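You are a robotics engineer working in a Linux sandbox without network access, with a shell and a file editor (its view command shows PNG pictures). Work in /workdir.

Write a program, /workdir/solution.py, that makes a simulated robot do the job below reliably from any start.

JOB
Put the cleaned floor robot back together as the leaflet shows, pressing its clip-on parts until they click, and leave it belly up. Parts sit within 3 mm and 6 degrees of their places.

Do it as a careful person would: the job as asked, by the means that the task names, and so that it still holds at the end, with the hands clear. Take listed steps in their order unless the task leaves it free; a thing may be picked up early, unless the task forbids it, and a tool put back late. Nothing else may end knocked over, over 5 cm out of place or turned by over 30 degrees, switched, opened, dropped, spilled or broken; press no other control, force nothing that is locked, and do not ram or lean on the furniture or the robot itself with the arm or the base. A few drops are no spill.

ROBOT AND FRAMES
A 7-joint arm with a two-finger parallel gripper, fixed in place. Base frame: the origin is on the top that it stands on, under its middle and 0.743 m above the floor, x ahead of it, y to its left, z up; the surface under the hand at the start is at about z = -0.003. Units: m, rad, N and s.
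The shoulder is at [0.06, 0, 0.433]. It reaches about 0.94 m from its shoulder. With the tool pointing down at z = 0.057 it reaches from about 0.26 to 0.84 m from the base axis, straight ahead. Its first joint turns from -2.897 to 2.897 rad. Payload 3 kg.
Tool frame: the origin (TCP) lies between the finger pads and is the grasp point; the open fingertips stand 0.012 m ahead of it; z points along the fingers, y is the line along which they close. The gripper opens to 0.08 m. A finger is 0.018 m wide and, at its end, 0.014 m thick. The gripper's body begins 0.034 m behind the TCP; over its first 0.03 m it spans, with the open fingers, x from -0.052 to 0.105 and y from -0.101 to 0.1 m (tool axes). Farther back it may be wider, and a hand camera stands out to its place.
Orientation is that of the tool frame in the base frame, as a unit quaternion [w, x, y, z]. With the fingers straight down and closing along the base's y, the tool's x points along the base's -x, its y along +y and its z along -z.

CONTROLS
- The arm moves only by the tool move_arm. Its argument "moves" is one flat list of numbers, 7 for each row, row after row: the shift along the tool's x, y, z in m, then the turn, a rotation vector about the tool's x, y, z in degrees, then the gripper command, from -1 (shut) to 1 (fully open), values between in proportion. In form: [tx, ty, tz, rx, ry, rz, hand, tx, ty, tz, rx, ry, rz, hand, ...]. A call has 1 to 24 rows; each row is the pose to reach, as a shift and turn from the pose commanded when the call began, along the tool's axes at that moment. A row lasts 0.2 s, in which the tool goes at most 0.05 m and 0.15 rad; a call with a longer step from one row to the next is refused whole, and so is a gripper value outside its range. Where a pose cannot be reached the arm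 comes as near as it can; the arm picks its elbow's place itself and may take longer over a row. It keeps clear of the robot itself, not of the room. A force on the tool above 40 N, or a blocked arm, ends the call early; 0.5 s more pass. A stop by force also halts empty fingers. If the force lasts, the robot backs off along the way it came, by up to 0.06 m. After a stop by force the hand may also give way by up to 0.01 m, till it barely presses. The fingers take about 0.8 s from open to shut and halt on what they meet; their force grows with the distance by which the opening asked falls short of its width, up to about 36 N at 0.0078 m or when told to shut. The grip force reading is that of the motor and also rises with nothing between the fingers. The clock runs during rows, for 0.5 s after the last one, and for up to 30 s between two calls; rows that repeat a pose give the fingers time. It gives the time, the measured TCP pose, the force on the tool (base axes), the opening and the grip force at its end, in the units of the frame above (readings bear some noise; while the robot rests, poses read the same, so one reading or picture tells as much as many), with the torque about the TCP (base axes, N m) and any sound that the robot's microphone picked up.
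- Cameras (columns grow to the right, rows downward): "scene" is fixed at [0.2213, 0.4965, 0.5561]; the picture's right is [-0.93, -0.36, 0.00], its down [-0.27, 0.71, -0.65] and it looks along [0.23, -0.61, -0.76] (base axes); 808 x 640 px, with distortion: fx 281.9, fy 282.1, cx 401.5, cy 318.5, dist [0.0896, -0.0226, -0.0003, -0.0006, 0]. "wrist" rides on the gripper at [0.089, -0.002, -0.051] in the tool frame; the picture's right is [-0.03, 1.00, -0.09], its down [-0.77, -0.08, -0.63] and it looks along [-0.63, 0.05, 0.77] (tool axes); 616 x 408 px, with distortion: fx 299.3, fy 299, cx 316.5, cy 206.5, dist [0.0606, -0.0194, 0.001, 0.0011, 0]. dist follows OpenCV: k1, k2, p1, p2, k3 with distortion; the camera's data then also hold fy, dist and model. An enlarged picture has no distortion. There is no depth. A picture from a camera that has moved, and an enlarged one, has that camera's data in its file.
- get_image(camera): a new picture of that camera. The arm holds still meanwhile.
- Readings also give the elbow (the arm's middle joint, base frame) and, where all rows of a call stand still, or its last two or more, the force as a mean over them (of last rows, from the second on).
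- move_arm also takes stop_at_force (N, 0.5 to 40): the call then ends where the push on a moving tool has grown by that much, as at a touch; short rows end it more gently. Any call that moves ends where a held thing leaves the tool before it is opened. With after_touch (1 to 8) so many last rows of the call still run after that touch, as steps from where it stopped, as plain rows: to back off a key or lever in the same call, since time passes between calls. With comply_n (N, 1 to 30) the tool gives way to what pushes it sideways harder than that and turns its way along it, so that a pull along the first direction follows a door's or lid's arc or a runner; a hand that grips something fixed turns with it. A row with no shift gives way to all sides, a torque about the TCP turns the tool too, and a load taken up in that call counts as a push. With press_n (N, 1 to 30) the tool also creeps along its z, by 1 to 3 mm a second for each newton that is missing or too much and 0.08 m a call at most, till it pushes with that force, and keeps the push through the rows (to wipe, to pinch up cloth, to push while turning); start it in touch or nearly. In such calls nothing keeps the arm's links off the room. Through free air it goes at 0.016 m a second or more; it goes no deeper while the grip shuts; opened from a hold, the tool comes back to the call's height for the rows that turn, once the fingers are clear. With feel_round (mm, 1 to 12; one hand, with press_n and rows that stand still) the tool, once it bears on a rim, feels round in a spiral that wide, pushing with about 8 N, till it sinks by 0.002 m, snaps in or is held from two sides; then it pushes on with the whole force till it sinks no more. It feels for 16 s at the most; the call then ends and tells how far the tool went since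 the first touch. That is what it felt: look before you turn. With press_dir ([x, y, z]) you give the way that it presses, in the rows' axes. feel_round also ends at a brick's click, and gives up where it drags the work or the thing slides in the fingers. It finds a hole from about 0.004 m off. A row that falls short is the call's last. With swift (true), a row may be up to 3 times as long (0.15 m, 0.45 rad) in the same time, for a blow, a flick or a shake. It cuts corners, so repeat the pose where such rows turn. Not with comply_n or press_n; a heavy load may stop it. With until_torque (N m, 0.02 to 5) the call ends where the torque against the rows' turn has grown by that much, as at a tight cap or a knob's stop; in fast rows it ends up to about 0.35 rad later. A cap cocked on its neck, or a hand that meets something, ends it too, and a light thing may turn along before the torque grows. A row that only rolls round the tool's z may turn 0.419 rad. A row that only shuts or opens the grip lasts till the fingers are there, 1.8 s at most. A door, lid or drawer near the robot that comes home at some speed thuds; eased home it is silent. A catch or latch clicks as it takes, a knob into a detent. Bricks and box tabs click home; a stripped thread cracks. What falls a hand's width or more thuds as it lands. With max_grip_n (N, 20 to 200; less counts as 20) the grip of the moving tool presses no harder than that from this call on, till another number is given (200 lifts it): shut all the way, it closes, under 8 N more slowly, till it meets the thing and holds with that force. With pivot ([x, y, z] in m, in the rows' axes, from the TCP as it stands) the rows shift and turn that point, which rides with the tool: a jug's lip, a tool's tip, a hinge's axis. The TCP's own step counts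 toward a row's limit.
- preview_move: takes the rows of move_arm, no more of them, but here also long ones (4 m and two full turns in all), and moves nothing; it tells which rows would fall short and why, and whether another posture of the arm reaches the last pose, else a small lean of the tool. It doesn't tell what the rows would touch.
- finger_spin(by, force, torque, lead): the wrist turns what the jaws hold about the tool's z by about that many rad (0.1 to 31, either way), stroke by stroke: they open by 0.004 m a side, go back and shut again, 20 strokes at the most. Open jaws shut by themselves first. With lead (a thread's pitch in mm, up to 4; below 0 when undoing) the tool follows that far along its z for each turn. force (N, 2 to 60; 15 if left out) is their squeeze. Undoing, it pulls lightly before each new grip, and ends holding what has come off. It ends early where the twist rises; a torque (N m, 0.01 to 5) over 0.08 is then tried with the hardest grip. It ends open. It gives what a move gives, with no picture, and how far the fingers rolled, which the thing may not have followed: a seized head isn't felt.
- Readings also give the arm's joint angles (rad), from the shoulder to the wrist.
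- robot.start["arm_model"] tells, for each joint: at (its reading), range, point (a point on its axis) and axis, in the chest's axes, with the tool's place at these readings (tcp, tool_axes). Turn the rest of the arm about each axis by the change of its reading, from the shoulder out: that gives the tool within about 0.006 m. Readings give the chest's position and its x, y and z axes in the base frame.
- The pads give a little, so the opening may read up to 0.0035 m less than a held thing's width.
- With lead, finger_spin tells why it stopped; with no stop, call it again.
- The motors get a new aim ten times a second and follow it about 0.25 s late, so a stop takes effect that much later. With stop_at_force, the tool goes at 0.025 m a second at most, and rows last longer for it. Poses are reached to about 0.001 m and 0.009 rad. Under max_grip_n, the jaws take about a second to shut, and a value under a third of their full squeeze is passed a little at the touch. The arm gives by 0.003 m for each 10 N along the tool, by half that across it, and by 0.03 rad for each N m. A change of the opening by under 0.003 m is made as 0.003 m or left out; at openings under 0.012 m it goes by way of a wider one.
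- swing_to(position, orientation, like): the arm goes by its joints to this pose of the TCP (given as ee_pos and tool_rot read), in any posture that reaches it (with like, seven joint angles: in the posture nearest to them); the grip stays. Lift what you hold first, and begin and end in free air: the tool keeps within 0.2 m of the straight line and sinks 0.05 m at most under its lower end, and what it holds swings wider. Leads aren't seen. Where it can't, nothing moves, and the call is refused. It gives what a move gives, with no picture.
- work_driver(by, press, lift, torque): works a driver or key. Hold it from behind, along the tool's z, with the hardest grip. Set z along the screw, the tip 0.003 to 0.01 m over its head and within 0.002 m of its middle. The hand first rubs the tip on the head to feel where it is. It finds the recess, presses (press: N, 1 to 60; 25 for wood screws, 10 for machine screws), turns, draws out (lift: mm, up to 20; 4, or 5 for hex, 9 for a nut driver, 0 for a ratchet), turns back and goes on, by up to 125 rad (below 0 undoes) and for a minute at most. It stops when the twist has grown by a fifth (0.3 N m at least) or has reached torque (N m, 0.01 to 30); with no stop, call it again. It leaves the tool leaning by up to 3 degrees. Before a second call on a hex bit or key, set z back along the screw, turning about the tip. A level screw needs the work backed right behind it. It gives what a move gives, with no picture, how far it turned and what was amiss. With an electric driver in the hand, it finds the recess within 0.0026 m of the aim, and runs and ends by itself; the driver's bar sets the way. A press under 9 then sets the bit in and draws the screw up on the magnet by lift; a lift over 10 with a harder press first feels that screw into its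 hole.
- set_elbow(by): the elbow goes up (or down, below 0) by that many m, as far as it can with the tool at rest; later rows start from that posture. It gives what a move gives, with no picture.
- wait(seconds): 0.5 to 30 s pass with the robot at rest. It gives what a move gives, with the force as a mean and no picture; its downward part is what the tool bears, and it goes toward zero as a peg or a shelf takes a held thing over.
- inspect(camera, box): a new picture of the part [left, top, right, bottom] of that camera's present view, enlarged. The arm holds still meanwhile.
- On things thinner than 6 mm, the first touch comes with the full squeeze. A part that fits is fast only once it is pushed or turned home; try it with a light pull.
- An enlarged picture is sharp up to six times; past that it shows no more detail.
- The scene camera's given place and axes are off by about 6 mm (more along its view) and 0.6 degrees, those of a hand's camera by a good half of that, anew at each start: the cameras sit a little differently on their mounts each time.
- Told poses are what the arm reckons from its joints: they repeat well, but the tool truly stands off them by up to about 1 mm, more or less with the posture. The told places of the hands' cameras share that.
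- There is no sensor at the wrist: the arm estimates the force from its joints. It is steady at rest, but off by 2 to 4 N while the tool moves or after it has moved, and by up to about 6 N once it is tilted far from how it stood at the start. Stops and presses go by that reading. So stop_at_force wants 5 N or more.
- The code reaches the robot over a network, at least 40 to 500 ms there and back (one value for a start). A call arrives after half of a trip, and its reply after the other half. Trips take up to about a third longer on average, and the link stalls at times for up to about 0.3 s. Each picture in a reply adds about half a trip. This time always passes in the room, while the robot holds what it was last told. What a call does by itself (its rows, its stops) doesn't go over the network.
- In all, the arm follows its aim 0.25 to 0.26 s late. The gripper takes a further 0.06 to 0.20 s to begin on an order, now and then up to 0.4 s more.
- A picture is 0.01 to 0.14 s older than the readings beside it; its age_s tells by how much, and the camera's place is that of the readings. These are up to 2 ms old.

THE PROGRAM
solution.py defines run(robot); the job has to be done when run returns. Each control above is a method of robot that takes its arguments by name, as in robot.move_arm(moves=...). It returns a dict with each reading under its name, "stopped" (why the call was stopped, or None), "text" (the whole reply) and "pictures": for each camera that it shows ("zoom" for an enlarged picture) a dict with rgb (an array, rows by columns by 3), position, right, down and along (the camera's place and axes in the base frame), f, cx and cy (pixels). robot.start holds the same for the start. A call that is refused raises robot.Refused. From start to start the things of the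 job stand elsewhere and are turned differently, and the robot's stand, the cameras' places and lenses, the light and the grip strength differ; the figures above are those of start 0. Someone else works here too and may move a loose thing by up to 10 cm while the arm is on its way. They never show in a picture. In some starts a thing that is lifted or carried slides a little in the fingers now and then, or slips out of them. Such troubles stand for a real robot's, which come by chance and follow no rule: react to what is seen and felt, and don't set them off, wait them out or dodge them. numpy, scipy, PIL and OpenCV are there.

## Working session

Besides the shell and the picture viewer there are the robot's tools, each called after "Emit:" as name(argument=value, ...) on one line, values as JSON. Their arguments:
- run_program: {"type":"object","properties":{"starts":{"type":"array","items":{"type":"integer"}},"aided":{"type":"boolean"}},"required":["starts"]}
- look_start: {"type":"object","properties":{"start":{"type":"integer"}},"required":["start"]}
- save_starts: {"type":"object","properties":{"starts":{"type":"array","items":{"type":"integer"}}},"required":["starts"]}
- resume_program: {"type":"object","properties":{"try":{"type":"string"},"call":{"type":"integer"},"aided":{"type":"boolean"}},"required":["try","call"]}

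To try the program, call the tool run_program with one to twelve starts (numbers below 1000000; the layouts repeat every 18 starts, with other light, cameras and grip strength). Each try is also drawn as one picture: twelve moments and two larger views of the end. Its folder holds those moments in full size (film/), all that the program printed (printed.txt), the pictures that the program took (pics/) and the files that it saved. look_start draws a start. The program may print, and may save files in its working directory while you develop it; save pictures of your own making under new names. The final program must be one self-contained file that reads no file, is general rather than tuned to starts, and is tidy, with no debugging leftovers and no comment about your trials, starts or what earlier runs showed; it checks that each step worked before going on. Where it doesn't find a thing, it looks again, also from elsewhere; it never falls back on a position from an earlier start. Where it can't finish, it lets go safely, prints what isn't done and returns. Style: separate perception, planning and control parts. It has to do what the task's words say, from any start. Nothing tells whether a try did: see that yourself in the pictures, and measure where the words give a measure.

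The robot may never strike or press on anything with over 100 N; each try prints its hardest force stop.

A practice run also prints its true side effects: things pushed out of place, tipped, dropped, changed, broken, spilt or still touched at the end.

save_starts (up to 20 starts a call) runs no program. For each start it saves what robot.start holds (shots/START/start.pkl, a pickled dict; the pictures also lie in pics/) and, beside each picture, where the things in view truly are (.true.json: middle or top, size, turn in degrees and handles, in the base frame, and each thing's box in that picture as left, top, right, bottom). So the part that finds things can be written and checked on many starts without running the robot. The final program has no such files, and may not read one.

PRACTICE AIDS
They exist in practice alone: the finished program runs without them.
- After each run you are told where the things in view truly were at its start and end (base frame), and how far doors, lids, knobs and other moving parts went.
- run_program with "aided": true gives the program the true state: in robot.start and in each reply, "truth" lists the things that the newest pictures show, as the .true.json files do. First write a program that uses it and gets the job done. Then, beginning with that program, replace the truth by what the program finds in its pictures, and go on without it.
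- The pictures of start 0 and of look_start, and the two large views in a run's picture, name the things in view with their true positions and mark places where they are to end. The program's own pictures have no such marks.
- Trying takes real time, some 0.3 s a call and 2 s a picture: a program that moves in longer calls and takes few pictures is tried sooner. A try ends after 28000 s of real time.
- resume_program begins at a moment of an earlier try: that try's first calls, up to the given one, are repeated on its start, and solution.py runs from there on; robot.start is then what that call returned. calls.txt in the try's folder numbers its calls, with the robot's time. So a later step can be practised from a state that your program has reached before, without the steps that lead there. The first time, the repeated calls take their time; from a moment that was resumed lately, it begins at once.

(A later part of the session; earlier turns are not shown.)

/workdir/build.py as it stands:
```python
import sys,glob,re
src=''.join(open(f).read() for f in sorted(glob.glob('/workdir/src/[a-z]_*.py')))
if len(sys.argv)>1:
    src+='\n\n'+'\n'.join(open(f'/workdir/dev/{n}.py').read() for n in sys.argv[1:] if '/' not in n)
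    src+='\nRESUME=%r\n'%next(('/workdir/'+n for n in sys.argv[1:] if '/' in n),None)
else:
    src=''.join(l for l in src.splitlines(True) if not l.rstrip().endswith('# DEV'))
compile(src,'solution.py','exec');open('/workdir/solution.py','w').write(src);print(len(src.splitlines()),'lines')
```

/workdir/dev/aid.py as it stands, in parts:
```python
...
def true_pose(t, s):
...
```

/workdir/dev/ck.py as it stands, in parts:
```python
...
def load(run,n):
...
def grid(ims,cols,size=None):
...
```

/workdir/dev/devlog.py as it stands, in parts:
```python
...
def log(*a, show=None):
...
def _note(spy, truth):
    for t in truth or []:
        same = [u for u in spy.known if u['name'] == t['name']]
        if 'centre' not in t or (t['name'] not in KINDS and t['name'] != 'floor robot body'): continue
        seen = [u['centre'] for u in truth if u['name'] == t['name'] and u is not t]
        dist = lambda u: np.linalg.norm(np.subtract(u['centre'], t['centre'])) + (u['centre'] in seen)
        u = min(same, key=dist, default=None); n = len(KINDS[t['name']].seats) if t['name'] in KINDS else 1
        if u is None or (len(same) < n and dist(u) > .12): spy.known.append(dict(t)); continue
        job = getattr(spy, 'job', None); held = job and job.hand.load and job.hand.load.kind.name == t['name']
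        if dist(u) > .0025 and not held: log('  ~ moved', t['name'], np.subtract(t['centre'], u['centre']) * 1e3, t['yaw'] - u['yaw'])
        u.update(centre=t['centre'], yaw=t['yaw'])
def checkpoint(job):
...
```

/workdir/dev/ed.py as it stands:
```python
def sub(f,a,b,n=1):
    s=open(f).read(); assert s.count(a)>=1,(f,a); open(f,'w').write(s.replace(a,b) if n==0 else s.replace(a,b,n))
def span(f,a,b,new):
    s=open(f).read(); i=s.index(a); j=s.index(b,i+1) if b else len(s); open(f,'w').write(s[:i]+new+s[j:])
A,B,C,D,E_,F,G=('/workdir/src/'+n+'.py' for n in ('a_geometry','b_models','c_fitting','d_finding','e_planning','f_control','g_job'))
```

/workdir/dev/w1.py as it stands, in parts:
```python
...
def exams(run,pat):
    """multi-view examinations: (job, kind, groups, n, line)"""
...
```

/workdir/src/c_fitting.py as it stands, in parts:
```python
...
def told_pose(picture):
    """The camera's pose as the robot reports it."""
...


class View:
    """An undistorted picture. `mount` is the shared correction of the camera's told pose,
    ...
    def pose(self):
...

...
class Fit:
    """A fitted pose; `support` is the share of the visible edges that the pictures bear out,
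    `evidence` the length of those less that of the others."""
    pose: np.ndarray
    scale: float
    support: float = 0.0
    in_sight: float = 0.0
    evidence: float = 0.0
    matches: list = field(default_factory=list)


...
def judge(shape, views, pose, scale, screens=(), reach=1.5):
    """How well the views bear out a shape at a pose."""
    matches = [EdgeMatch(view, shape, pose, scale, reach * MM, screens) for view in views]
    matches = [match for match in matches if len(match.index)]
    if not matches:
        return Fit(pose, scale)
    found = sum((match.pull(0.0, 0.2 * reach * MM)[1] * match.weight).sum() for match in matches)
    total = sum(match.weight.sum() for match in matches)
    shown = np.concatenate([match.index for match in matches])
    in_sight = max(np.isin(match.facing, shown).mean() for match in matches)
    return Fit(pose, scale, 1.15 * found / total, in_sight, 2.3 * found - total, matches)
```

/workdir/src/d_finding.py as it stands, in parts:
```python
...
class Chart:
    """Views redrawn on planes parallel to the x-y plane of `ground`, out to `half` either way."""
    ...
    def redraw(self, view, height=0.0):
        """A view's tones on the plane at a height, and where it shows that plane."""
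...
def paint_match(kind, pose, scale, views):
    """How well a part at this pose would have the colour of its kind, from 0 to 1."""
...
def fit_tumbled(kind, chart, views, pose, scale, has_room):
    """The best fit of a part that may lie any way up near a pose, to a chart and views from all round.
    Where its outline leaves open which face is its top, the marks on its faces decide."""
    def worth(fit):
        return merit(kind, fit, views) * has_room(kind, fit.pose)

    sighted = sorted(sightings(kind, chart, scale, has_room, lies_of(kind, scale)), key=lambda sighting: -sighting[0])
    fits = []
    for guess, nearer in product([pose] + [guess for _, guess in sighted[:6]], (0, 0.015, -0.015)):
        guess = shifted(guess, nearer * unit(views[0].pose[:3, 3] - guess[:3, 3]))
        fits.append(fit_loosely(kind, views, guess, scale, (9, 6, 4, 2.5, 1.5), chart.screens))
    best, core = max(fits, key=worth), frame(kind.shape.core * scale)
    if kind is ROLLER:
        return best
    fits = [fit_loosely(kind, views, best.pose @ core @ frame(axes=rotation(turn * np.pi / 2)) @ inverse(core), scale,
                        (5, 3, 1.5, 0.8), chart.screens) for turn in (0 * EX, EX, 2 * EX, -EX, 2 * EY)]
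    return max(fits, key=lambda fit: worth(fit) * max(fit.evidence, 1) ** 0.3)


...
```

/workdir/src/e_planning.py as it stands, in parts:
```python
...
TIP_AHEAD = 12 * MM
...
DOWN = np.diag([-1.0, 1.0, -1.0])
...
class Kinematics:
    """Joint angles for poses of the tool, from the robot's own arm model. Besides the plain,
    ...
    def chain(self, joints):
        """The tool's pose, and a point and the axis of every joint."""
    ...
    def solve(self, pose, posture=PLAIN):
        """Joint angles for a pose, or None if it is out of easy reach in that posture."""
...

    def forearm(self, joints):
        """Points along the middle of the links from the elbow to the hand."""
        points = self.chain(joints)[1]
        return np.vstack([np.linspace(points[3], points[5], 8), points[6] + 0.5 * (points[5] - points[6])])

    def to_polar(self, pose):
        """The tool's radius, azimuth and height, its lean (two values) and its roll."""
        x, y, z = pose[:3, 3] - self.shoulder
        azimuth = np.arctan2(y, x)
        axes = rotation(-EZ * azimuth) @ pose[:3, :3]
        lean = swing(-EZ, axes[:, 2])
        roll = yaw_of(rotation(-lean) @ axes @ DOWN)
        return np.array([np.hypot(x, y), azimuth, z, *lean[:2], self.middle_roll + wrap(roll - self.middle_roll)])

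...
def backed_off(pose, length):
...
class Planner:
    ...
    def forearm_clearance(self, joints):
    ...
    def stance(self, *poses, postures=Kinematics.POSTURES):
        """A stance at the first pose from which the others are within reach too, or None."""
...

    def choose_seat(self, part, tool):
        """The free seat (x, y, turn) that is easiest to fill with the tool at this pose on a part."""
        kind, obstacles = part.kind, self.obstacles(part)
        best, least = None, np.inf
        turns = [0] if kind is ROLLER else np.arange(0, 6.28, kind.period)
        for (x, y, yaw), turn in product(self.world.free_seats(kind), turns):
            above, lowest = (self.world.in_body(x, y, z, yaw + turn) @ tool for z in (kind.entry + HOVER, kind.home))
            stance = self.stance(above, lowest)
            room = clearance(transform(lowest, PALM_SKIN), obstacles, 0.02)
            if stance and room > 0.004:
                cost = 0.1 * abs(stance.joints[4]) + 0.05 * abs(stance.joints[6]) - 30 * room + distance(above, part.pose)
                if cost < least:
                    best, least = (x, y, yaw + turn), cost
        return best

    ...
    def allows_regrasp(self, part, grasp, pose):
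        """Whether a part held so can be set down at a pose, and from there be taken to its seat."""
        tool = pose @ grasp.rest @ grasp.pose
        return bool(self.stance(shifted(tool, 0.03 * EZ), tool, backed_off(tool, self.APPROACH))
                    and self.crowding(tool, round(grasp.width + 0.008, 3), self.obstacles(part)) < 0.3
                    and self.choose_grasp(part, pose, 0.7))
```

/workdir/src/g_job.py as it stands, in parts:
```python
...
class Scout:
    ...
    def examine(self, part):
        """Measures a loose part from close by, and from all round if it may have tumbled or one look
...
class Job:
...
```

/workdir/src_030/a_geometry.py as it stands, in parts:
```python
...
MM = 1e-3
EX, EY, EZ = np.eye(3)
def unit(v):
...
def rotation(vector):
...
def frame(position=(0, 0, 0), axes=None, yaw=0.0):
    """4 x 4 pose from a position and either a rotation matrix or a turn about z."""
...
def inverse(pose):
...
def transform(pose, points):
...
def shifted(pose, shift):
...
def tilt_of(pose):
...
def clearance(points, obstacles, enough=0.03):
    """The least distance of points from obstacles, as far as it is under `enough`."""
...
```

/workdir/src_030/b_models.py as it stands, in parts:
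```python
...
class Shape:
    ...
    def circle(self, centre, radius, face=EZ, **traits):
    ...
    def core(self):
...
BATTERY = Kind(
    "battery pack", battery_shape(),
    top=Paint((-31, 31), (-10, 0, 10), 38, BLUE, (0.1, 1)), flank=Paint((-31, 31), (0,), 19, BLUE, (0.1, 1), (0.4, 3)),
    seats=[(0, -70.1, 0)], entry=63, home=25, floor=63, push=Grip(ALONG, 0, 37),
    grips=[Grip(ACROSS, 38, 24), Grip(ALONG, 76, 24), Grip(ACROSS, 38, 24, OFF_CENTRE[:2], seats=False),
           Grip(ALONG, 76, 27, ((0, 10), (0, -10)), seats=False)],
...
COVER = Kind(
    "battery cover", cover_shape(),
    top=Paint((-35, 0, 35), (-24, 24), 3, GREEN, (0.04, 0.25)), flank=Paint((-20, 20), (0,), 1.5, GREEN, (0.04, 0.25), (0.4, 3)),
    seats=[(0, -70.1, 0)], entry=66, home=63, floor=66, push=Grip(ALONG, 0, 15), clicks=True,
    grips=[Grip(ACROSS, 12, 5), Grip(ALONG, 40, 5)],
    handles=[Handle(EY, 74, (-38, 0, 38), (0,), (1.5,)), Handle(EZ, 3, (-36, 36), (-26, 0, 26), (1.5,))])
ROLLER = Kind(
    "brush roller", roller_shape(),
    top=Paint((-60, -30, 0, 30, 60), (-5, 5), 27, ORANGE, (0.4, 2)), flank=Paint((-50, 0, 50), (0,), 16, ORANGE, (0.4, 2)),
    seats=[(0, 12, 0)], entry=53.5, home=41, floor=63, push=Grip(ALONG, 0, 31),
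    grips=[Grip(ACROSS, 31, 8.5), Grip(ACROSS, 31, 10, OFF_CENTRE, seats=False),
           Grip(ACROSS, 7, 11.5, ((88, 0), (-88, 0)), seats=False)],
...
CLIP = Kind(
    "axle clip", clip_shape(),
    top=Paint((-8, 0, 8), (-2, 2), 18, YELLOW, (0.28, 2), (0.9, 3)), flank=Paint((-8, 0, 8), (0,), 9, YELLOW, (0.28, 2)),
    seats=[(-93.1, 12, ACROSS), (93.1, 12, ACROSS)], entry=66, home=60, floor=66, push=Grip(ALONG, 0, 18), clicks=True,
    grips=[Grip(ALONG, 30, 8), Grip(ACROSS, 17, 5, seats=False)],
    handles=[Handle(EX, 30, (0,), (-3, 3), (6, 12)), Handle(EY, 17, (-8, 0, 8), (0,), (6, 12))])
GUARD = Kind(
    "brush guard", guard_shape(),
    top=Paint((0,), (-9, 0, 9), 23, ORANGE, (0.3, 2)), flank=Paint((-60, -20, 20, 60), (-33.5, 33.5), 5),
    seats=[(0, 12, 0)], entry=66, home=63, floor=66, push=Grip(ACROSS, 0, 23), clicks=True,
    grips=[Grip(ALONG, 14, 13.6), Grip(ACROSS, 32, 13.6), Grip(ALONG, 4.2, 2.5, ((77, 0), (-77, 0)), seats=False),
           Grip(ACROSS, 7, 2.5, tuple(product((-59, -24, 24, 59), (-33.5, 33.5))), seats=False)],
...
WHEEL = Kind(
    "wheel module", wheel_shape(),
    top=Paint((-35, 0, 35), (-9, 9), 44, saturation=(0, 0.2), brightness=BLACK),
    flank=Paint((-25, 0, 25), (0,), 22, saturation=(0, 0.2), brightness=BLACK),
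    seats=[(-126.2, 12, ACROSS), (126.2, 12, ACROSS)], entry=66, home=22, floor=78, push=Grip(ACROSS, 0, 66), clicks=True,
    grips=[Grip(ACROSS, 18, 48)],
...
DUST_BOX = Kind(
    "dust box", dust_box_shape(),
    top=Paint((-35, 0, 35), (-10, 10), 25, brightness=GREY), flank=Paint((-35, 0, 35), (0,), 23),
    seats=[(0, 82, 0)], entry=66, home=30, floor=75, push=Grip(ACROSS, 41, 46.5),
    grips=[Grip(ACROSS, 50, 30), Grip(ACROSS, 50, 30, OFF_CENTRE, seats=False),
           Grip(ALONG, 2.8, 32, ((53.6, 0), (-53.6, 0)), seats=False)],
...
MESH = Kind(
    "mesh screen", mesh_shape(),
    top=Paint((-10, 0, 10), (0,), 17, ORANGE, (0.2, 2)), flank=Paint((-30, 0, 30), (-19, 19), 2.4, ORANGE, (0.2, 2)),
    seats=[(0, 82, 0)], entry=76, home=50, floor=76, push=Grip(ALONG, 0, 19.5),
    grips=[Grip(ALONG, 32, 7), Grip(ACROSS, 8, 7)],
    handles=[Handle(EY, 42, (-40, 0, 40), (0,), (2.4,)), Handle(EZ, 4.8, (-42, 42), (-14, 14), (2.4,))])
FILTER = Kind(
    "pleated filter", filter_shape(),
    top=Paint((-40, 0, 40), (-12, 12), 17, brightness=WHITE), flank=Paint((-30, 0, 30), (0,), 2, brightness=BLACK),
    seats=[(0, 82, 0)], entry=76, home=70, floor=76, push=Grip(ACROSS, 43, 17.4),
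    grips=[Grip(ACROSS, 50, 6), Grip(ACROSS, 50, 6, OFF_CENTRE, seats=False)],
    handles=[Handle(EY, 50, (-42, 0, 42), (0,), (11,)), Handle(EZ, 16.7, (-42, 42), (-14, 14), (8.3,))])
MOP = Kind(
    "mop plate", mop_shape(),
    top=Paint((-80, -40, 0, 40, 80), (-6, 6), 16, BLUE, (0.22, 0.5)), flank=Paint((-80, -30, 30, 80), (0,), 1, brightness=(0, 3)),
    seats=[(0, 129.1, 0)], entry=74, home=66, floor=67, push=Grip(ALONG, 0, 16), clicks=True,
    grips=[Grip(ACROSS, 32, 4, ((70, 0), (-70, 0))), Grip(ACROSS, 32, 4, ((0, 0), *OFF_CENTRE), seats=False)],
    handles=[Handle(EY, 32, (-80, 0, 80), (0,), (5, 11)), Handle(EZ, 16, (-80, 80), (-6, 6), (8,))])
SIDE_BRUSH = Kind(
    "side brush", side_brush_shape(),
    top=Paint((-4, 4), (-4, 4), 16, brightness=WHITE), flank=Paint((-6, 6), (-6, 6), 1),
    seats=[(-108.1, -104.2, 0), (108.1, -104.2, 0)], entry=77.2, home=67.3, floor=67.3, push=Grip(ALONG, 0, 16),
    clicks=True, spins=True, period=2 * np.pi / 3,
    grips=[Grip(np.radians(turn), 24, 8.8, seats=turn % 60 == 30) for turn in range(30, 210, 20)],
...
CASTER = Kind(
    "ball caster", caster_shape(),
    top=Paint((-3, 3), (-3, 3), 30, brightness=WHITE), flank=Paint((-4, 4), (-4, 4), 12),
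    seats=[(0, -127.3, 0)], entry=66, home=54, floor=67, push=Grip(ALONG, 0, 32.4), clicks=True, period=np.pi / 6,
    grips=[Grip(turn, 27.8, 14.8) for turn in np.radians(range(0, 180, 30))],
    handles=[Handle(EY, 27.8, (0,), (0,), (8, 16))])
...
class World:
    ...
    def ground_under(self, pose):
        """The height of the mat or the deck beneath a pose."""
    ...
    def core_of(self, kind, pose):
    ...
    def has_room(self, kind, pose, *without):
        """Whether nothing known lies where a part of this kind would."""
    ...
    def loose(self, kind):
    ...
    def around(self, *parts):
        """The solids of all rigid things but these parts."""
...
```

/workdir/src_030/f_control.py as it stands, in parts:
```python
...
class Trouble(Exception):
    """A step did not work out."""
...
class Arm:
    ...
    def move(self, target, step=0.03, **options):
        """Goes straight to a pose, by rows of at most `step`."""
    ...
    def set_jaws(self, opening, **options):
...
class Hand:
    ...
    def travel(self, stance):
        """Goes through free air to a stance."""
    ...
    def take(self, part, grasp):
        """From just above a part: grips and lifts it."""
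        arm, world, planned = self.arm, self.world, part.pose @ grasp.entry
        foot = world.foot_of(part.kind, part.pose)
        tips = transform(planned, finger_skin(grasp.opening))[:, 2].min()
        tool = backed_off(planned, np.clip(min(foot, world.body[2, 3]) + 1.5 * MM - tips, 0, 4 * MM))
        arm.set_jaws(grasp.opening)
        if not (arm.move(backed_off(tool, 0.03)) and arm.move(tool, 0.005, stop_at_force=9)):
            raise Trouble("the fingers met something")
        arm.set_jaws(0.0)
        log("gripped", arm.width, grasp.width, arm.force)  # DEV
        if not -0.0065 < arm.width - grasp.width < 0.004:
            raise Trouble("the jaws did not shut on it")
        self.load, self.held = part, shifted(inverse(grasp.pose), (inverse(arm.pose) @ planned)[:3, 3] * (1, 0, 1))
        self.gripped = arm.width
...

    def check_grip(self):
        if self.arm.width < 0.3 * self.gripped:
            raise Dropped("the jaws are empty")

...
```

View /workdir/v.png

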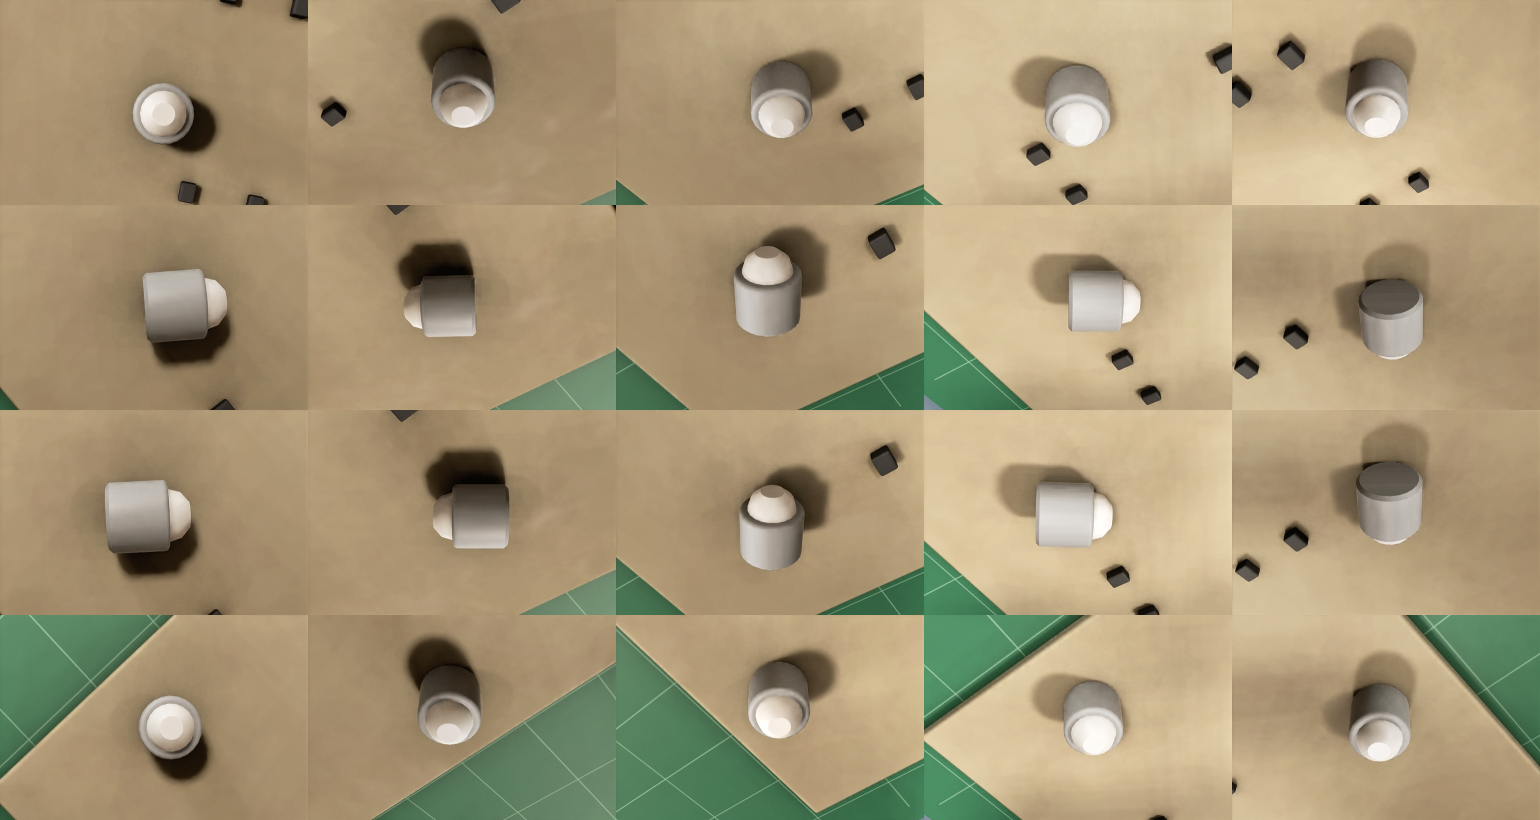

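```bash
cd /workdir && cat > dev/w2.py <<'EOF'
exec(open('/workdir/dev/w1.py').read()); import collections
def centre(G):
    A=np.zeros((3,3));b=np.zeros(3)
    for g in G:
        d=unit(sum(v.pose[:3,:3]@unit(np.r_[(np.array(v.rgb.shape[1::-1])/2-v.centre)/v.f,1]) for v in g)); M=np.eye(3)-np.outer(d,d); A+=M;b+=M@g[0].pose[:3,3]
    return np.linalg.solve(A,b)
def setup(job,k,G):
    w=job.world; c=centre(G); L=[p for p in w.loose(k) if np.linalg.norm(w.core_of(k,p.pose)-c)<.04]; w.tumbled.add(k)
    for p in L[:1]: w.parts.remove(p)
    g=frame(c); g[2,3]=min(w.ground_under(g),c[2]); return Chart(G[0],g,(.13,.13),1.5*MM,w.around()),sum(G,[]),g
if sys.argv[0].endswith('w2.py'):
  _fl=fit_loosely; last=[]
  def fit_loosely(*a): f=_fl(*a); last.append(f); del last[:-5]; return f
  for run in sys.argv[1:]:
    cnt=collections.Counter(); out=[]
    for job,k,G,n,l in exams(run,'.'):
        cnt[k]+=1
        if cnt[k]>7 or len(G)<3 or k is ROLLER: continue
        w=job.world; ch,V,g=setup(job,k,G); fit_tumbled(k,ch,V,g,w.scale,w.has_room)
        out.append((run,n,k.name,[(np.degrees(tilt_of(f.pose)),f.support,f.evidence/(2*f.support-1+1e-9),paint_match(k,f.pose,w.scale,V),1e3*(w.ground_under(f.pose)-transform(f.pose,k.shape.extent*w.scale)[:,2].min()),w.has_room(k,f.pose),f.in_sight) for f in last]))
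    pickle.dump(out,open(f'/tmp/flip_{run}.pkl','wb'))
EOF
(OMP_NUM_THREADS=1 python3 dev/w2.py 030_start{90,92,94,100,102} > /tmp/a.txt 2>&1 &) ; OMP_NUM_THREADS=1 python3 dev/w2.py 030_start{104,105,107} 028_start62; sleep 60; cat /tmp/a.txt; ls /tmp/flip*
```

```text
Still running in the background as job /tmp/bash_jobs.1000/6a5056bcfe9c (pid 9686).
```

```bash
cd /workdir && ./lg 030_start94 . 140 | grep -B7 -A3 'swing was stopped' | grep -v refus | head -40; ./lg 030_start105 'grasp wheel|examined wheel|> |gripped' 130 | awk '$1>760' | head -24; grep -h DROPPING runs/030_start{90,92,105}/log.txt | cut -c1-90
```

```text
973 2502: ---- checkpoint 
984 2525: examined axle clip 0.987 0.987 1 {0.6 0.6 17.6|0 t180}  #108
986 2545: grasp axle clip 5.14 0 False 0.03 0.046 
988 2550: confirm 0.982 0.972 1 {0.5 0.6 17.5|0 t180}  #109
992 2558: gripped 0.0288 0.03 [0 1.2 0.8] 
994 2559: in hand 0.995 0.591 <0.5 0 -0.3|-0.1 1.5 0.1> {0 -0.4 18.2|0 t178}  #110
998 2568:   > the forearm leant on something, up to 49 N | stopped: the arm was blocked 
998 2568: TROUBLE axle clip a swing was stopped (the arm was blocked
999 2571:   > the forearm leant on something, up to 13 N 
1008 2583: relocated 0.929 <0 0 0.1|0 0 0>  #111
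1008 2583: ---- checkpoint 
--
1023 2638: examined axle clip 0.987 0.987 1 {0.5 0.4 17.6|-0 t180}  #112
1033 2673: examined axle clip 0.995 0.995 1 {0.2 -0.2 17.6|0 t180}  #113
1035 2694: grasp axle clip 5 0.00023 False 0.017 0.033 
1037 2698: confirm 0.995 0.99 1 {0.2 -0.1 17.6|0 t180}  #114
1041 2705: gripped 0.016 0.017 [0.5 0.5 1.3] 
1043 2706: in hand 1 0.336 <0.2 0 0.3|0 -0.4 -0.1> {0.5 -0.5 17.6|0 t180}  #115
1046 2717:   > the forearm leant on something, up to 46 N | stopped: the arm was blocked (forearm on something outside) 
1046 2717: TROUBLE axle clip a swing was stopped (the arm was blocked (forearm on something outside)
1047 2720:   > the forearm leant on something, up to 11 N 
776 1798: gripped 0.0159 0.017 [1.8 -1.4 2.1] 
778 1800: in hand 0.993 0.462 <0.1 0 0|0 0 0> {0 -0.1 18.1|0 t180}  #87
781 1808:   > stopped in row 7: touch 
781 1808: set down <0.4 0.5 1.1|0 0 0> [1.3 -1.7 1.3] 
802 1859: gripped 0.0166 0.017 [1.5 -0.8 3.7] 
804 1860: in hand 0.993 0.462 <0.4 0 -0.2|0 -0.3 0.1> {8.9 0.2 9.5|22 t90}  #90
810 1871:   > stopped in row 6: touch 
810 1871: set down <0.8 -0.2 0.6|0.2 0.2 0> [2.6 0.3 -1] 
831 1922: gripped 0.0159 0.017 [0.9 -1.8 -0.8] 
833 1923: in hand 1.02 0.336 <0.2 0 -0.1|0 1.9 0> {0 0.6 17.6|0 t178}  #93
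843 1936: relocated 0.952 <0 0.3 -0.2|0 0.1 0>  #94
877 2036: gripped 0.0159 0.017 [1.9 -0.9 0.4] 
879 2038: in hand 1.01 0.328 <0.2 0 0.2|0 2.0 0> {0.2 0.5 17.6|0 t178}  #98
882 2047:   > stopped in row 6: touch 
882 2047: set down <-0.5 -0.2 0.3|0 -0.1 0.1> [1.5 -2.3 1.9] 
905 2100: gripped 0.0166 0.017 [2 -0.7 -0.1] 
907 2102: in hand 0.994 0.445 <0.3 0 0|-0.1 -0.1 0> {-8.8 -0.7 9.3|22 t90}  #101
913 2113:   > stopped in row 6: touch 
913 2113: set down <0 -0.1 1.0|-0.1 0 0> [0.6 0.4 0.2] 
934 2168: gripped 0.0159 0.017 [0.8 -1.3 1.6] 
936 2170: in hand 1.02 0.328 <0.3 0 0|0 1.9 0> {0.3 -0.2 17.6|0 t178}  #104
939 2179:   > stopped in row 6: touch 
939 2179: set down <-0.2 0 0|0 -0.2 0.3> [1.2 -1.7 3.4] 
962 2235: gripped 0.0166 0.017 [1 -0.6 3] 
125 229: DROPPING battery cover 0.25 <314.4 -20.3 90.2|-0.3 0.8 -129.8> 
193 404: DROPPING brush roller 0.429 <-209.3 46.5 75.6|0.0 0.0 2.3> 
291 587: DROPPING axle clip 0.625 <-198.2 -18.1 89.9|-1.3 -0.5 96.3> 
361 773: DROPPING axle clip 0.75 <-371.2 -130.0 38.4|19.5 -39.6 73.3> 
291 608: DROPPING wheel module 0.222 <-206.9 -43.6 74.0|0.1 -0.5 -111.2> 
72 118: DROPPING battery pack 0.696 <291.7 -5.2 36.9|-0.4 -0.3 114.6> 
178 378: DROPPING brush roller 0.462 <-194.7 62.5 85.6|-1.3 -0.9 -71.0> 
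279 586: DROPPING axle clip 0.778 <-148.5 -1.8 90.1|0.1 -0.9 -102.1> 
834 1926: DROPPING axle clip 0.2 <-262.1 -131.4 51.8|108.2 125.2 -13.6> 
1019 2369: DROPPING brush guard 0.333 <-365.0 -15.5 78.6|15.5 16.9 -123.9> 
1063 2566: DROPPING brush guard 0.379 <-258.3 37.2 85.5|0.1 -0.1 -150.7> 
1174 2881: DROPPING wheel module 0.85 <129.2 53.6 97.2|4.9 1.9 64.0> 
1274 3170: DROPPING wheel module 0.3 <-211.4 -0.2 91.7|-0.6 0.3 168.8> 
```

```bash
cd /workdir && ./lgr 030_start105 1274 1400 140 | grep -v -E 'checkpoint|relocated' | head -30; cat > dev/k2.py <<'EOF'
exec(open('dev/ck.py').read())
ims=[]
for s in (1,3,4,8,10,15):
    st=pickle.load(open(f'shots/{s}/start.pkl','rb')); K=Kinematics(st); p=st['pictures']['scene']; T,pts,ax=K.chain(np.array(st['joint angles']))
    im=cv2.resize(np.ascontiguousarray(p['rgb'][:,:,::-1]),None,fx=2,fy=2); C=inverse(told_pose(p))
    def pr(P): return 2*cv2.projectPoints(transform(C,P),np.zeros(3),np.zeros(3),np.array([[p['f'],0,p['cx']],[0,p['f'],p['cy']],[0,0,1]]),np.array(p['dist'],float))[0][:,0]
    for P,c in ((K.forearm(np.array(st['joint angles'])),(0,255,0)),(pts,(0,0,255)),(pts[5]+np.outer((.04,.08,.12),ax[5]),(255,0,0))):
        for q in pr(P): cv2.circle(im,tuple(int(v) for v in np.clip(q,-9999,9999)),5,c,-1)
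    c=np.clip(pr(pts[5:6])[0].astype(int),300,(1316,980)); ims.append(im[c[1]-300:c[1]+300,c[0]-300:c[0]+300])
print(pts,ax,T[:3,3]); grid(ims,3,(450,450))
EOF
python3 dev/k2.py
```

```text
1275 3171:   > heard: thud 
1275 3171: TROUBLE wheel module let go on purpose 
1303 3281: doubtful wheel module 0.999 {-0.3 0.7 45.3|0 t179} 
1313 3330: examined wheel module 0.938 0.938 1 {-0.1 0.4 0.4|0 t0}  #146
1323 3370: examined wheel module 0.925 0.925 1 {-31.9 0.4 32.4|-90 t90}  #147
1325 3394: examined side brush 0.984 0.984 0.911 {0.1 0.6 -0.9|-0 t0}  #148
1327 3406: grasp wheel module 6.57 1.68 False 0.064 0.08 
1331 3413: confirm 0.916 0.894 1 {-31.9 0.4 32.3|-90 t90}  #149
1333 3417:   > stopped in row 6: the force on the tool passed its limit at 40 N (the readings are from after the stop) 
1333 3417: TROUBLE wheel module the fingers met something 
1350 3447: examined wheel module 0.918 0.918 1 {-31.8 0.4 32.4|-90 t90}  #151
1352 3472: examined side brush 0.989 0.989 0.911 {0.2 0.6 0.1|-0 t0}  #152
1354 3484: grasp wheel module 6.81 1.63 False 0.064 0.08 
1358 3492: confirm 0.917 0.916 1 {-31.8 0.4 32.4|-90 t90}  #153
1360 3495:   > stopped in row 7: the force on the tool passed its limit at 40 N (the readings are from after the stop) 
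1360 3495: TROUBLE wheel module the fingers met something 
1377 3525: examined wheel module 0.924 0.924 1 {-31.8 0.3 32.4|-90 t90}  #155
1379 3549: examined side brush 0.984 0.984 0.908 {0.3 0.4 0.2|-0 t0}  #156
1381 3560: grasp wheel module 6.92 1.95 False 0.064 0.073 
1385 3569: confirm 0.928 0.954 0.981 {-31.8 0.3 32.4|-90 t90}  #157
1388 3574:   > stopped in row 6: touch 
1388 3574: TROUBLE wheel module the fingers met something 
[[ 0.06  -0.     0.433]
 [ 0.06  -0.     0.433]
 [ 0.074  0.001  0.749]
 [ 0.156  0.008  0.745]
 [ 0.44   0.031  0.475]
 [ 0.44   0.031  0.475]
 [ 0.528  0.038  0.368]] [[ 0.     0.     1.   ]
 [-0.065  0.998  0.   ]
 [ 0.045  0.003  0.999]
 [-0.082  0.997  0.001]
 [ 0.563  0.047 -0.825]
 [-0.083  0.997 -0.   ]
 [-0.001 -0.    -1.   ]] [0.528 0.038 0.268]
```

View /workdir/v.png

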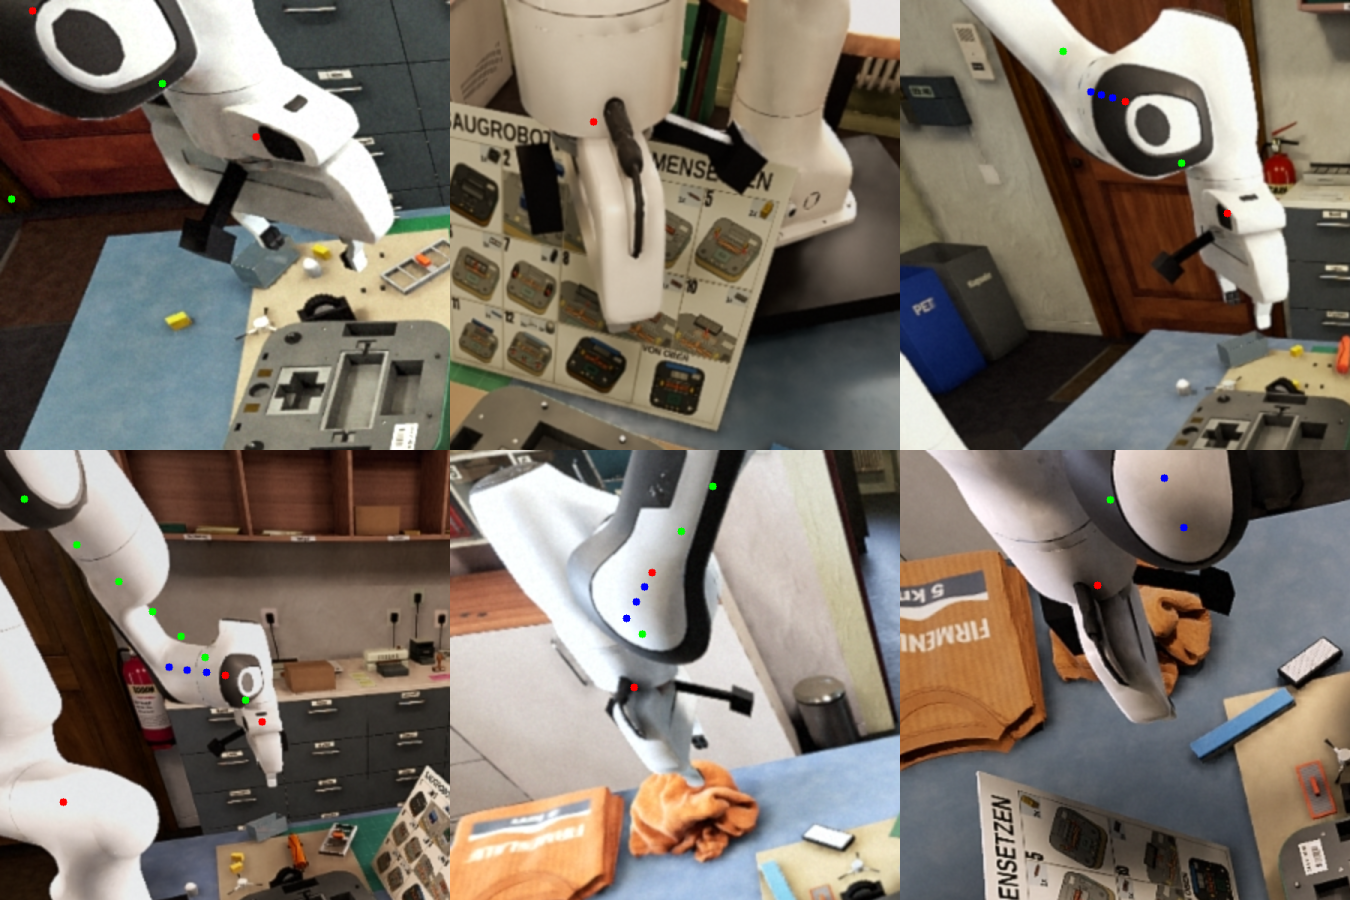

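```bash
cd /workdir && sleep 200; ls /tmp/flip*; cat /tmp/a.txt; pgrep -f w2.py; cat > dev/w3.py <<'EOF'
import pickle,glob,numpy as np
rules={'old':lambda t,s,T,p,k,r,i:s*(.6+.4*p)*r*max((2*s-1)*T,1)**.3,
 'a':lambda t,s,T,p,k,r,i:(s-.3)*T*(.3+.7*p)*r*(k<11),
 'b':lambda t,s,T,p,k,r,i:(s-.45)*T*(.3+.7*p)*r*(k<11)}
n=0
for f in sorted(glob.glob('/tmp/flip_*.pkl')):
    for run,c,name,H in pickle.load(open(f,'rb')):
        n+=1; S={k:np.array([r(*h) for h in H]) for k,r in rules.items()}; b=S['a'].argmax()
        other=[i for i in range(5) if abs(H[i][0]-H[b][0])>30 or abs(H[i][2]/H[b][2]-1)>.03]; o=max(other,key=lambda i:S['a'][i],default=b)
        print(run[9:],c,name.split()[-1][:4],'t%.0f s%.2f k%.0f'%(H[b][0],H[b][1],H[b][4]),'| t%.0f s%.2f T%.2f'%(H[o][0],H[o][1],H[o][2]/H[b][2]),'%.2f %.2f'%(S['a'][o]/S['a'][b],S['b'][o]/S['b'][b])) if S['a'][o]/S['a'][b]>.88 or S['b'][o]>S['b'][b] or H[b][1]<.78 else 0
print(n)
EOF
python3 dev/w3.py | sed 's/0\././g'
```

```text
/tmp/flip_030_start104.pkl
/tmp/flip_030_start105.pkl
/tmp/flip_030_start90.pkl
/tmp/flip_030_start92.pkl
/tmp/flip_030_start94.pkl
9690
9691
104 351 clip t180 s.97 k1 | t0 s.81 T1.27 .96 .88
104 397 clip t89 s.96 k0 | t91 s.99 T.93 .96 .97
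104 407 clip t179 s.95 k0 | t1 s.79 T1.27 .96 .87
104 435 clip t91 s.98 k0 | t91 s.98 T1.00 1.00 1.00
104 493 clip t90 s.98 k0 | t90 s.94 T1.04 .97 .96
105 303 clip t90 s.96 k1 | t90 s.95 T.97 .95 .95
90 314 clip t180 s.95 k0 | t0 s.76 T1.30 .95 .84
90 350 clip t90 s.98 k-0 | t90 s.92 T1.06 .96 .93
90 386 clip t90 s.95 k-0 | t91 s.97 T.97 .99 1.00
90 396 clip t180 s.93 k0 | t0 s.75 T1.30 .92 .81
90 411 clip t180 s.95 k-0 | t0 s.77 T1.30 .94 .83
90 426 clip t180 s.93 k0 | t0 s.76 T1.30 .93 .82
94 365 clip t89 s.98 k-0 | t179 s.97 T.92 .90 .89
94 463 clip t91 s.99 k-0 | t89 s.97 T.94 .91 .90
58
```

```bash
cd /workdir && cat > dev/w4.py <<'EOF'
exec(open('/workdir/dev/w2.py').read())
out=[]
for run in sys.argv[2:]:
    for i,(job,k,G,n,l) in enumerate(exams(run,'axle')):
        if i>=6: break
        w=job.world; ch,V,g=setup(job,k,G); c=centre(G)
        F=[fit_loosely(k,V,shifted(frame(c,yaw=y),-.009*EZ),w.scale,(9,5,3),ch.screens) for y in np.arange(0,3.1,.5)]
        f=fit_loosely(k,V,max(F,key=lambda f:f.support).pose,w.scale,(3,1.5,.8),ch.screens)
        out.append((run,n,f.pose,f.support,w.scale,[dict(rgb=v.rgb,f=v.f,cx=v.centre[0],cy=v.centre[1],position=v.told[:3,3],right=v.told[:3,0],down=v.told[:3,1],along=v.told[:3,2]) for v in V],job.camera.mount))
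pickle.dump(out,open(sys.argv[1],'wb'))
EOF
OMP_NUM_THREADS=1 timeout 560 python3 dev/w4.py /tmp/clips.pkl 030_start{90,94,102,103,104,105,107}; pgrep -f w2.py; python3 dev/w3.py | grep -v clip | sed 's/0\././g'
```

```text
9690
9691
100 713 cast t92 s.92 k1 | t92 s.92 T1.00 1.00 1.00
100 723 cast t92 s.94 k1 | t92 s.94 T1.00 1.00 1.00
100 760 cast t91 s.87 k0 | t91 s.87 T1.00 1.00 1.00
100 796 cast t92 s.95 k0 | t92 s.95 T1.00 1.00 1.00
100 823 cast t0 s.91 k0 | t180 s.93 T.89 .93 .94
72
```

```bash
cd /workdir && cat > dev/w5.py <<'EOF'
exec(open('/workdir/dev/ck.py').read())
def ribbing(pose, scale, views):
    chart, scores = Chart(views, pose @ frame(18 * MM * scale * EZ), np.array([9.01, 4.51]) * MM * scale, 0.25 * MM * scale), []
    for view in views:
        tones, shown = chart.redraw(view)
        if shown.all() and unit(view.pose[:3, 3] - chart.ground[:3, 3]) @ pose[:3, 2] > 0.2:
            profile = tones.mean((0, 2))
            ribs = (profile - ndimage.gaussian_filter(profile, 4)).reshape(3, -1)
            scores.append(np.corrcoef(ribs)[(0, 1, 2), (1, 2, 0)].mean())
    return scores
for run,n,pose,sup,s,P,m in pickle.load(open('/tmp/clips.pkl','rb')):
    V=[View(p,m) for p in P]; core=frame(CLIP.shape.core*s); o=[]
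    for t in (0,1,-1,2):
        p=fit_loosely(CLIP,V,pose@core@frame(axes=rotation(EX*t*np.pi/2))@inverse(core),s,(3,1.5,.8),[]).pose; r=ribbing(p,s,V)
        if r: o.append('%d:%.2f'%(len(r),np.sum(r)/len(r)**.5))
    print(run[9:],n,'%.2f'%sup,*o,end=' | ')
EOF
python3 dev/w5.py | sed 's/0\././g'
```

```text
90 314 .76 5:-.01 1:-.14 1:.06 | 90 324 .91 5:2.17 2:-.34 2:.08 | 90 350 .43 5:-.34 1:-.26 2:-.13 | 90 386 .74 5:-.03 1:-.04 1:.65 | 90 396 .75 5:-.06 1:-.06 1:-.19 | 90 411 .77 5:.03 1:.07 1:-.21 | 94 365 .78 5:.28 1:.21 2:.72 | 94 375 .92 5:2.19 1:.04 1:-.06 | 94 404 .51 5:.06 1:.52 1:.14 | 94 432 .92 5:2.17 1:-.15 1:-.16 | 94 463 .76 5:-.17 1:-.05 2:1.29 | 94 492 .93 5:2.19 1:-.11 1:-.12 | 102 258 .79 5:.13 2:-.32 1:.42 | 102 268 .92 5:2.18 1:-.07 1:.13 | 102 297 .75 5:-.09 1:.94 1:-.18 | 102 323 .89 5:2.19 1:.23 1:-.14 | 102 352 .75 5:-.06 1:.84 1:-.06 | 102 379 .89 5:2.18 1:.21 1:.07 | 103 179 .91 5:1.94 1:-.04 1:-.05 | 103 189 .91 5:2.18 2:-.04 2:.06 | 103 215 .43 5:-.45 1:-.19 2:-.24 | 103 243 .90 5:2.03 1:-.08 1:-.05 | 103 270 .51 5:.07 1:-.15 1:.20 | 103 297 .91 5:2.17 2:-.26 1:-.10 | 104 351 .81 5:-.08 2:-.06 2:-.45 | 104 361 .93 5:2.20 2:.28 2:-.15 | 104 397 .78 5:.24 1:-.15 1:-.19 | 104 407 .79 5:.16 2:-.01 2:-.34 | 104 435 .55 5:.01 1:.11 1:.03 | 104 465 .94 5:1.97 2:-.09 2:.21 | 105 303 .71 5:.19 2:1.37 2:-.10 | 105 313 .91 5:2.13 2:.15 2:.03 | 105 343 .73 5:-.28 2:-.18 2:1.38 | 105 374 .94 5:2.15 1:-.09 1:.32 | 105 402 .76 5:-.34 2:-.23 2:1.38 | 105 430 .94 5:2.14 1:-.10 1:.13 | 107 454 .89 5:2.18 2:-.11 2:-.14 | 107 464 .90 5:2.13 2:-.12 2:-.11 | 107 492 .76 5:.12 1:.92 1:-.13 | 107 517 .77 5:-.23 1:.50 1:.16 | 107 542 .76 5:-.13 1:.86 1:-.25 | 107 567 .76 5:-.18 1:.63 1:-.08 | 
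```

```bash
cd /workdir && cat > /tmp/e.py <<'EOF'
exec(open('/workdir/dev/ed.py').read())
sub(C,"2.3 * found - total","1.15 * found - 0.4 * total")
sub(C,"`evidence` the length of those less that of the others.","`evidence` their length beyond what chance would give.")
sub(D,"    return max(fits, key=lambda fit: worth(fit) * max(fit.evidence, 1) ** 0.3)",
 "    return max(fits, key=lambda fit: fit.evidence * (0.3 + paint_match(kind, fit.pose, scale, views)) * has_room(kind, fit.pose))")
span(E_,"    def forearm(self","    def to_polar",'''    def forearm(self, joints):
        """Middles of balls that enclose the links from the elbow to the hand, with the plate beside the wrist."""
        tool, points, axes = self.chain(joints)
        plate = points[5] + np.outer((0.062, 0.05), axes[5]) - np.outer((0, 0.09), axes[4])
        motor = transform(tool, np.outer((-0.19, -0.235), EZ))
        return np.vstack([np.linspace(points[3], points[5], 8), (points[5] + points[6]) / 2, plate, motor])

''')
sub(E_,"    def choose_seat(self",'''    def choose_drag(self, part):
        """The tool's poses between which shut fingertips can draw a part out of a tight spot, or None."""
        obstacles, options = self.obstacles(part), []
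        points = transform(part.pose, part.kind.shape.extent * self.world.scale)
        top = points[points[:, 2] > points[:, 2].max() - 1.5 * MM]
        spot = top[np.linalg.norm(top - top.mean(0), axis=1).argmin()]
        ways = [rotation(EZ * heading) @ (0.05, 0, 0) for heading in np.radians(range(0, 360, 20))]
        way = max(ways, key=lambda way: sum(clearance(points + share * way, obstacles[:-1], 0.1) for share in (0.3, 0.6, 1)))
        for turn, pitch in product(np.radians(range(0, 360, 15)), np.radians(range(-45, 46, 15))):
            start = backed_off(frame(spot, rotation(EZ * turn) @ DOWN @ rotation(EY * pitch)), TIP_AHEAD + 9 * MM * abs(np.tan(pitch)))
            crowding = max(self.crowding(pose, 0.0, obstacles) for pose in (start, shifted(start, way)))
            options += [(crowding + 0.5 * abs(pitch), start)] * (crowding < 0.8)
        for _, start in sorted(options, key=lambda option: option[0]):
            if self.stance(backed_off(start, self.APPROACH), start, shifted(start, way)):
                return start, shifted(start, way)
        return None

    def choose_seat(self''')
span(E_,"        return bool(self.stance(shifted(tool, 0.03 * EZ), tool, backed","                    and self.crowding(tool, round(grasp",
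'''        stance = self.stance(tool, shifted(tool, 0.03 * EZ), backed_off(tool, self.APPROACH))
        return bool(stance and self.forearm_clearance(stance.joints) > 0.02
''')
sub(F,"    def check_grip(self):",'''    def drag(self, part, start, end):
        """Presses shut fingertips on a part and draws it along from one pose of the tool to another."""
        arm, way = self.arm, end[:3, 3] - start[:3, 3]
        self.travel(self.planner.stance(backed_off(start, self.planner.APPROACH), start, end))
        arm.set_jaws(0.0)
        if arm.move(backed_off(start, 0.005), 0.005, stop_at_force=9) and not arm.move(shifted(start, -0.008 * EZ), 0.002, stop_at_force=6):
            log("drags", arm.force, inverse(start) @ arm.pose)  # DEV
            arm.move(shifted(arm.goal, way), 0.004, press_n=8, press_dir=(-arm.goal[2, :3]).tolist())
            part.pose = shifted(part.pose, 0.7 * way)
            log("dragged", part.kind.name, way, arm.force, inverse(end) @ arm.pose)  # DEV
        arm.move(backed_off(arm.goal, self.planner.APPROACH), 0.012)

    def check_grip(self):''')
sub(F,"        if not (arm.move(backed_off(tool, 0.03)) and arm.move(tool, 0.005, stop_at_force=9)):","        if not arm.move(tool, 0.005, stop_at_force=9):")
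sub(F,"        arm.set_jaws(grasp.opening)\n","        arm.set_jaws(grasp.opening)\n        arm.move(backed_off(planned, self.planner.APPROACH))\n")
EOF
python3 /tmp/e.py; python3 dev/w3.py | grep -v -E 'clip|cast' | sed 's/0\././g'; ls /tmp/flip*; cat > dev/dragtest.py <<'EOF'
def _assemble(job):
    w, hand, arm, P, sc = job.world, job.hand, job.arm, job.planner, job.scout
    arm.robot.job = job
    for kind in (CLIP, BATTERY, MOP, FILTER, COVER, SIDE_BRUSH, DUST_BOX, MESH, GUARD, CASTER, WHEEL):
        try:
            part = w.loose(kind)[0]
            if not sc.examine(part): continue
            d = P.choose_drag(part); log('plan', kind.name, d and np.degrees(np.arccos(-d[0][2, 2])))
            if d: hand.drag(part, *d); sc.examine(part)
        except Trouble as e: log('skip', kind.name, e)
    raise Trouble('enough')
Job.assemble = _assemble
EOF
sed -i "s/u.update(centre=t\['centre'\], yaw=t\['yaw'\])/u.update(centre=t['centre'], yaw=t['yaw'], tilt=t.get('tilt', 0))/; s/\* 1e3, t\['yaw'\] - u\['yaw'\])/* 1e3, t['yaw'] - u['yaw'], 't%s' % t.get('tilt'))/" dev/devlog.py; python3 build.py aid devlog dragtest
```

```text
72
/tmp/flip_030_start100.pkl
/tmp/flip_030_start104.pkl
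/tmp/flip_030_start105.pkl
/tmp/flip_030_start90.pkl
/tmp/flip_030_start92.pkl
/tmp/flip_030_start94.pkl
2402 lines
```

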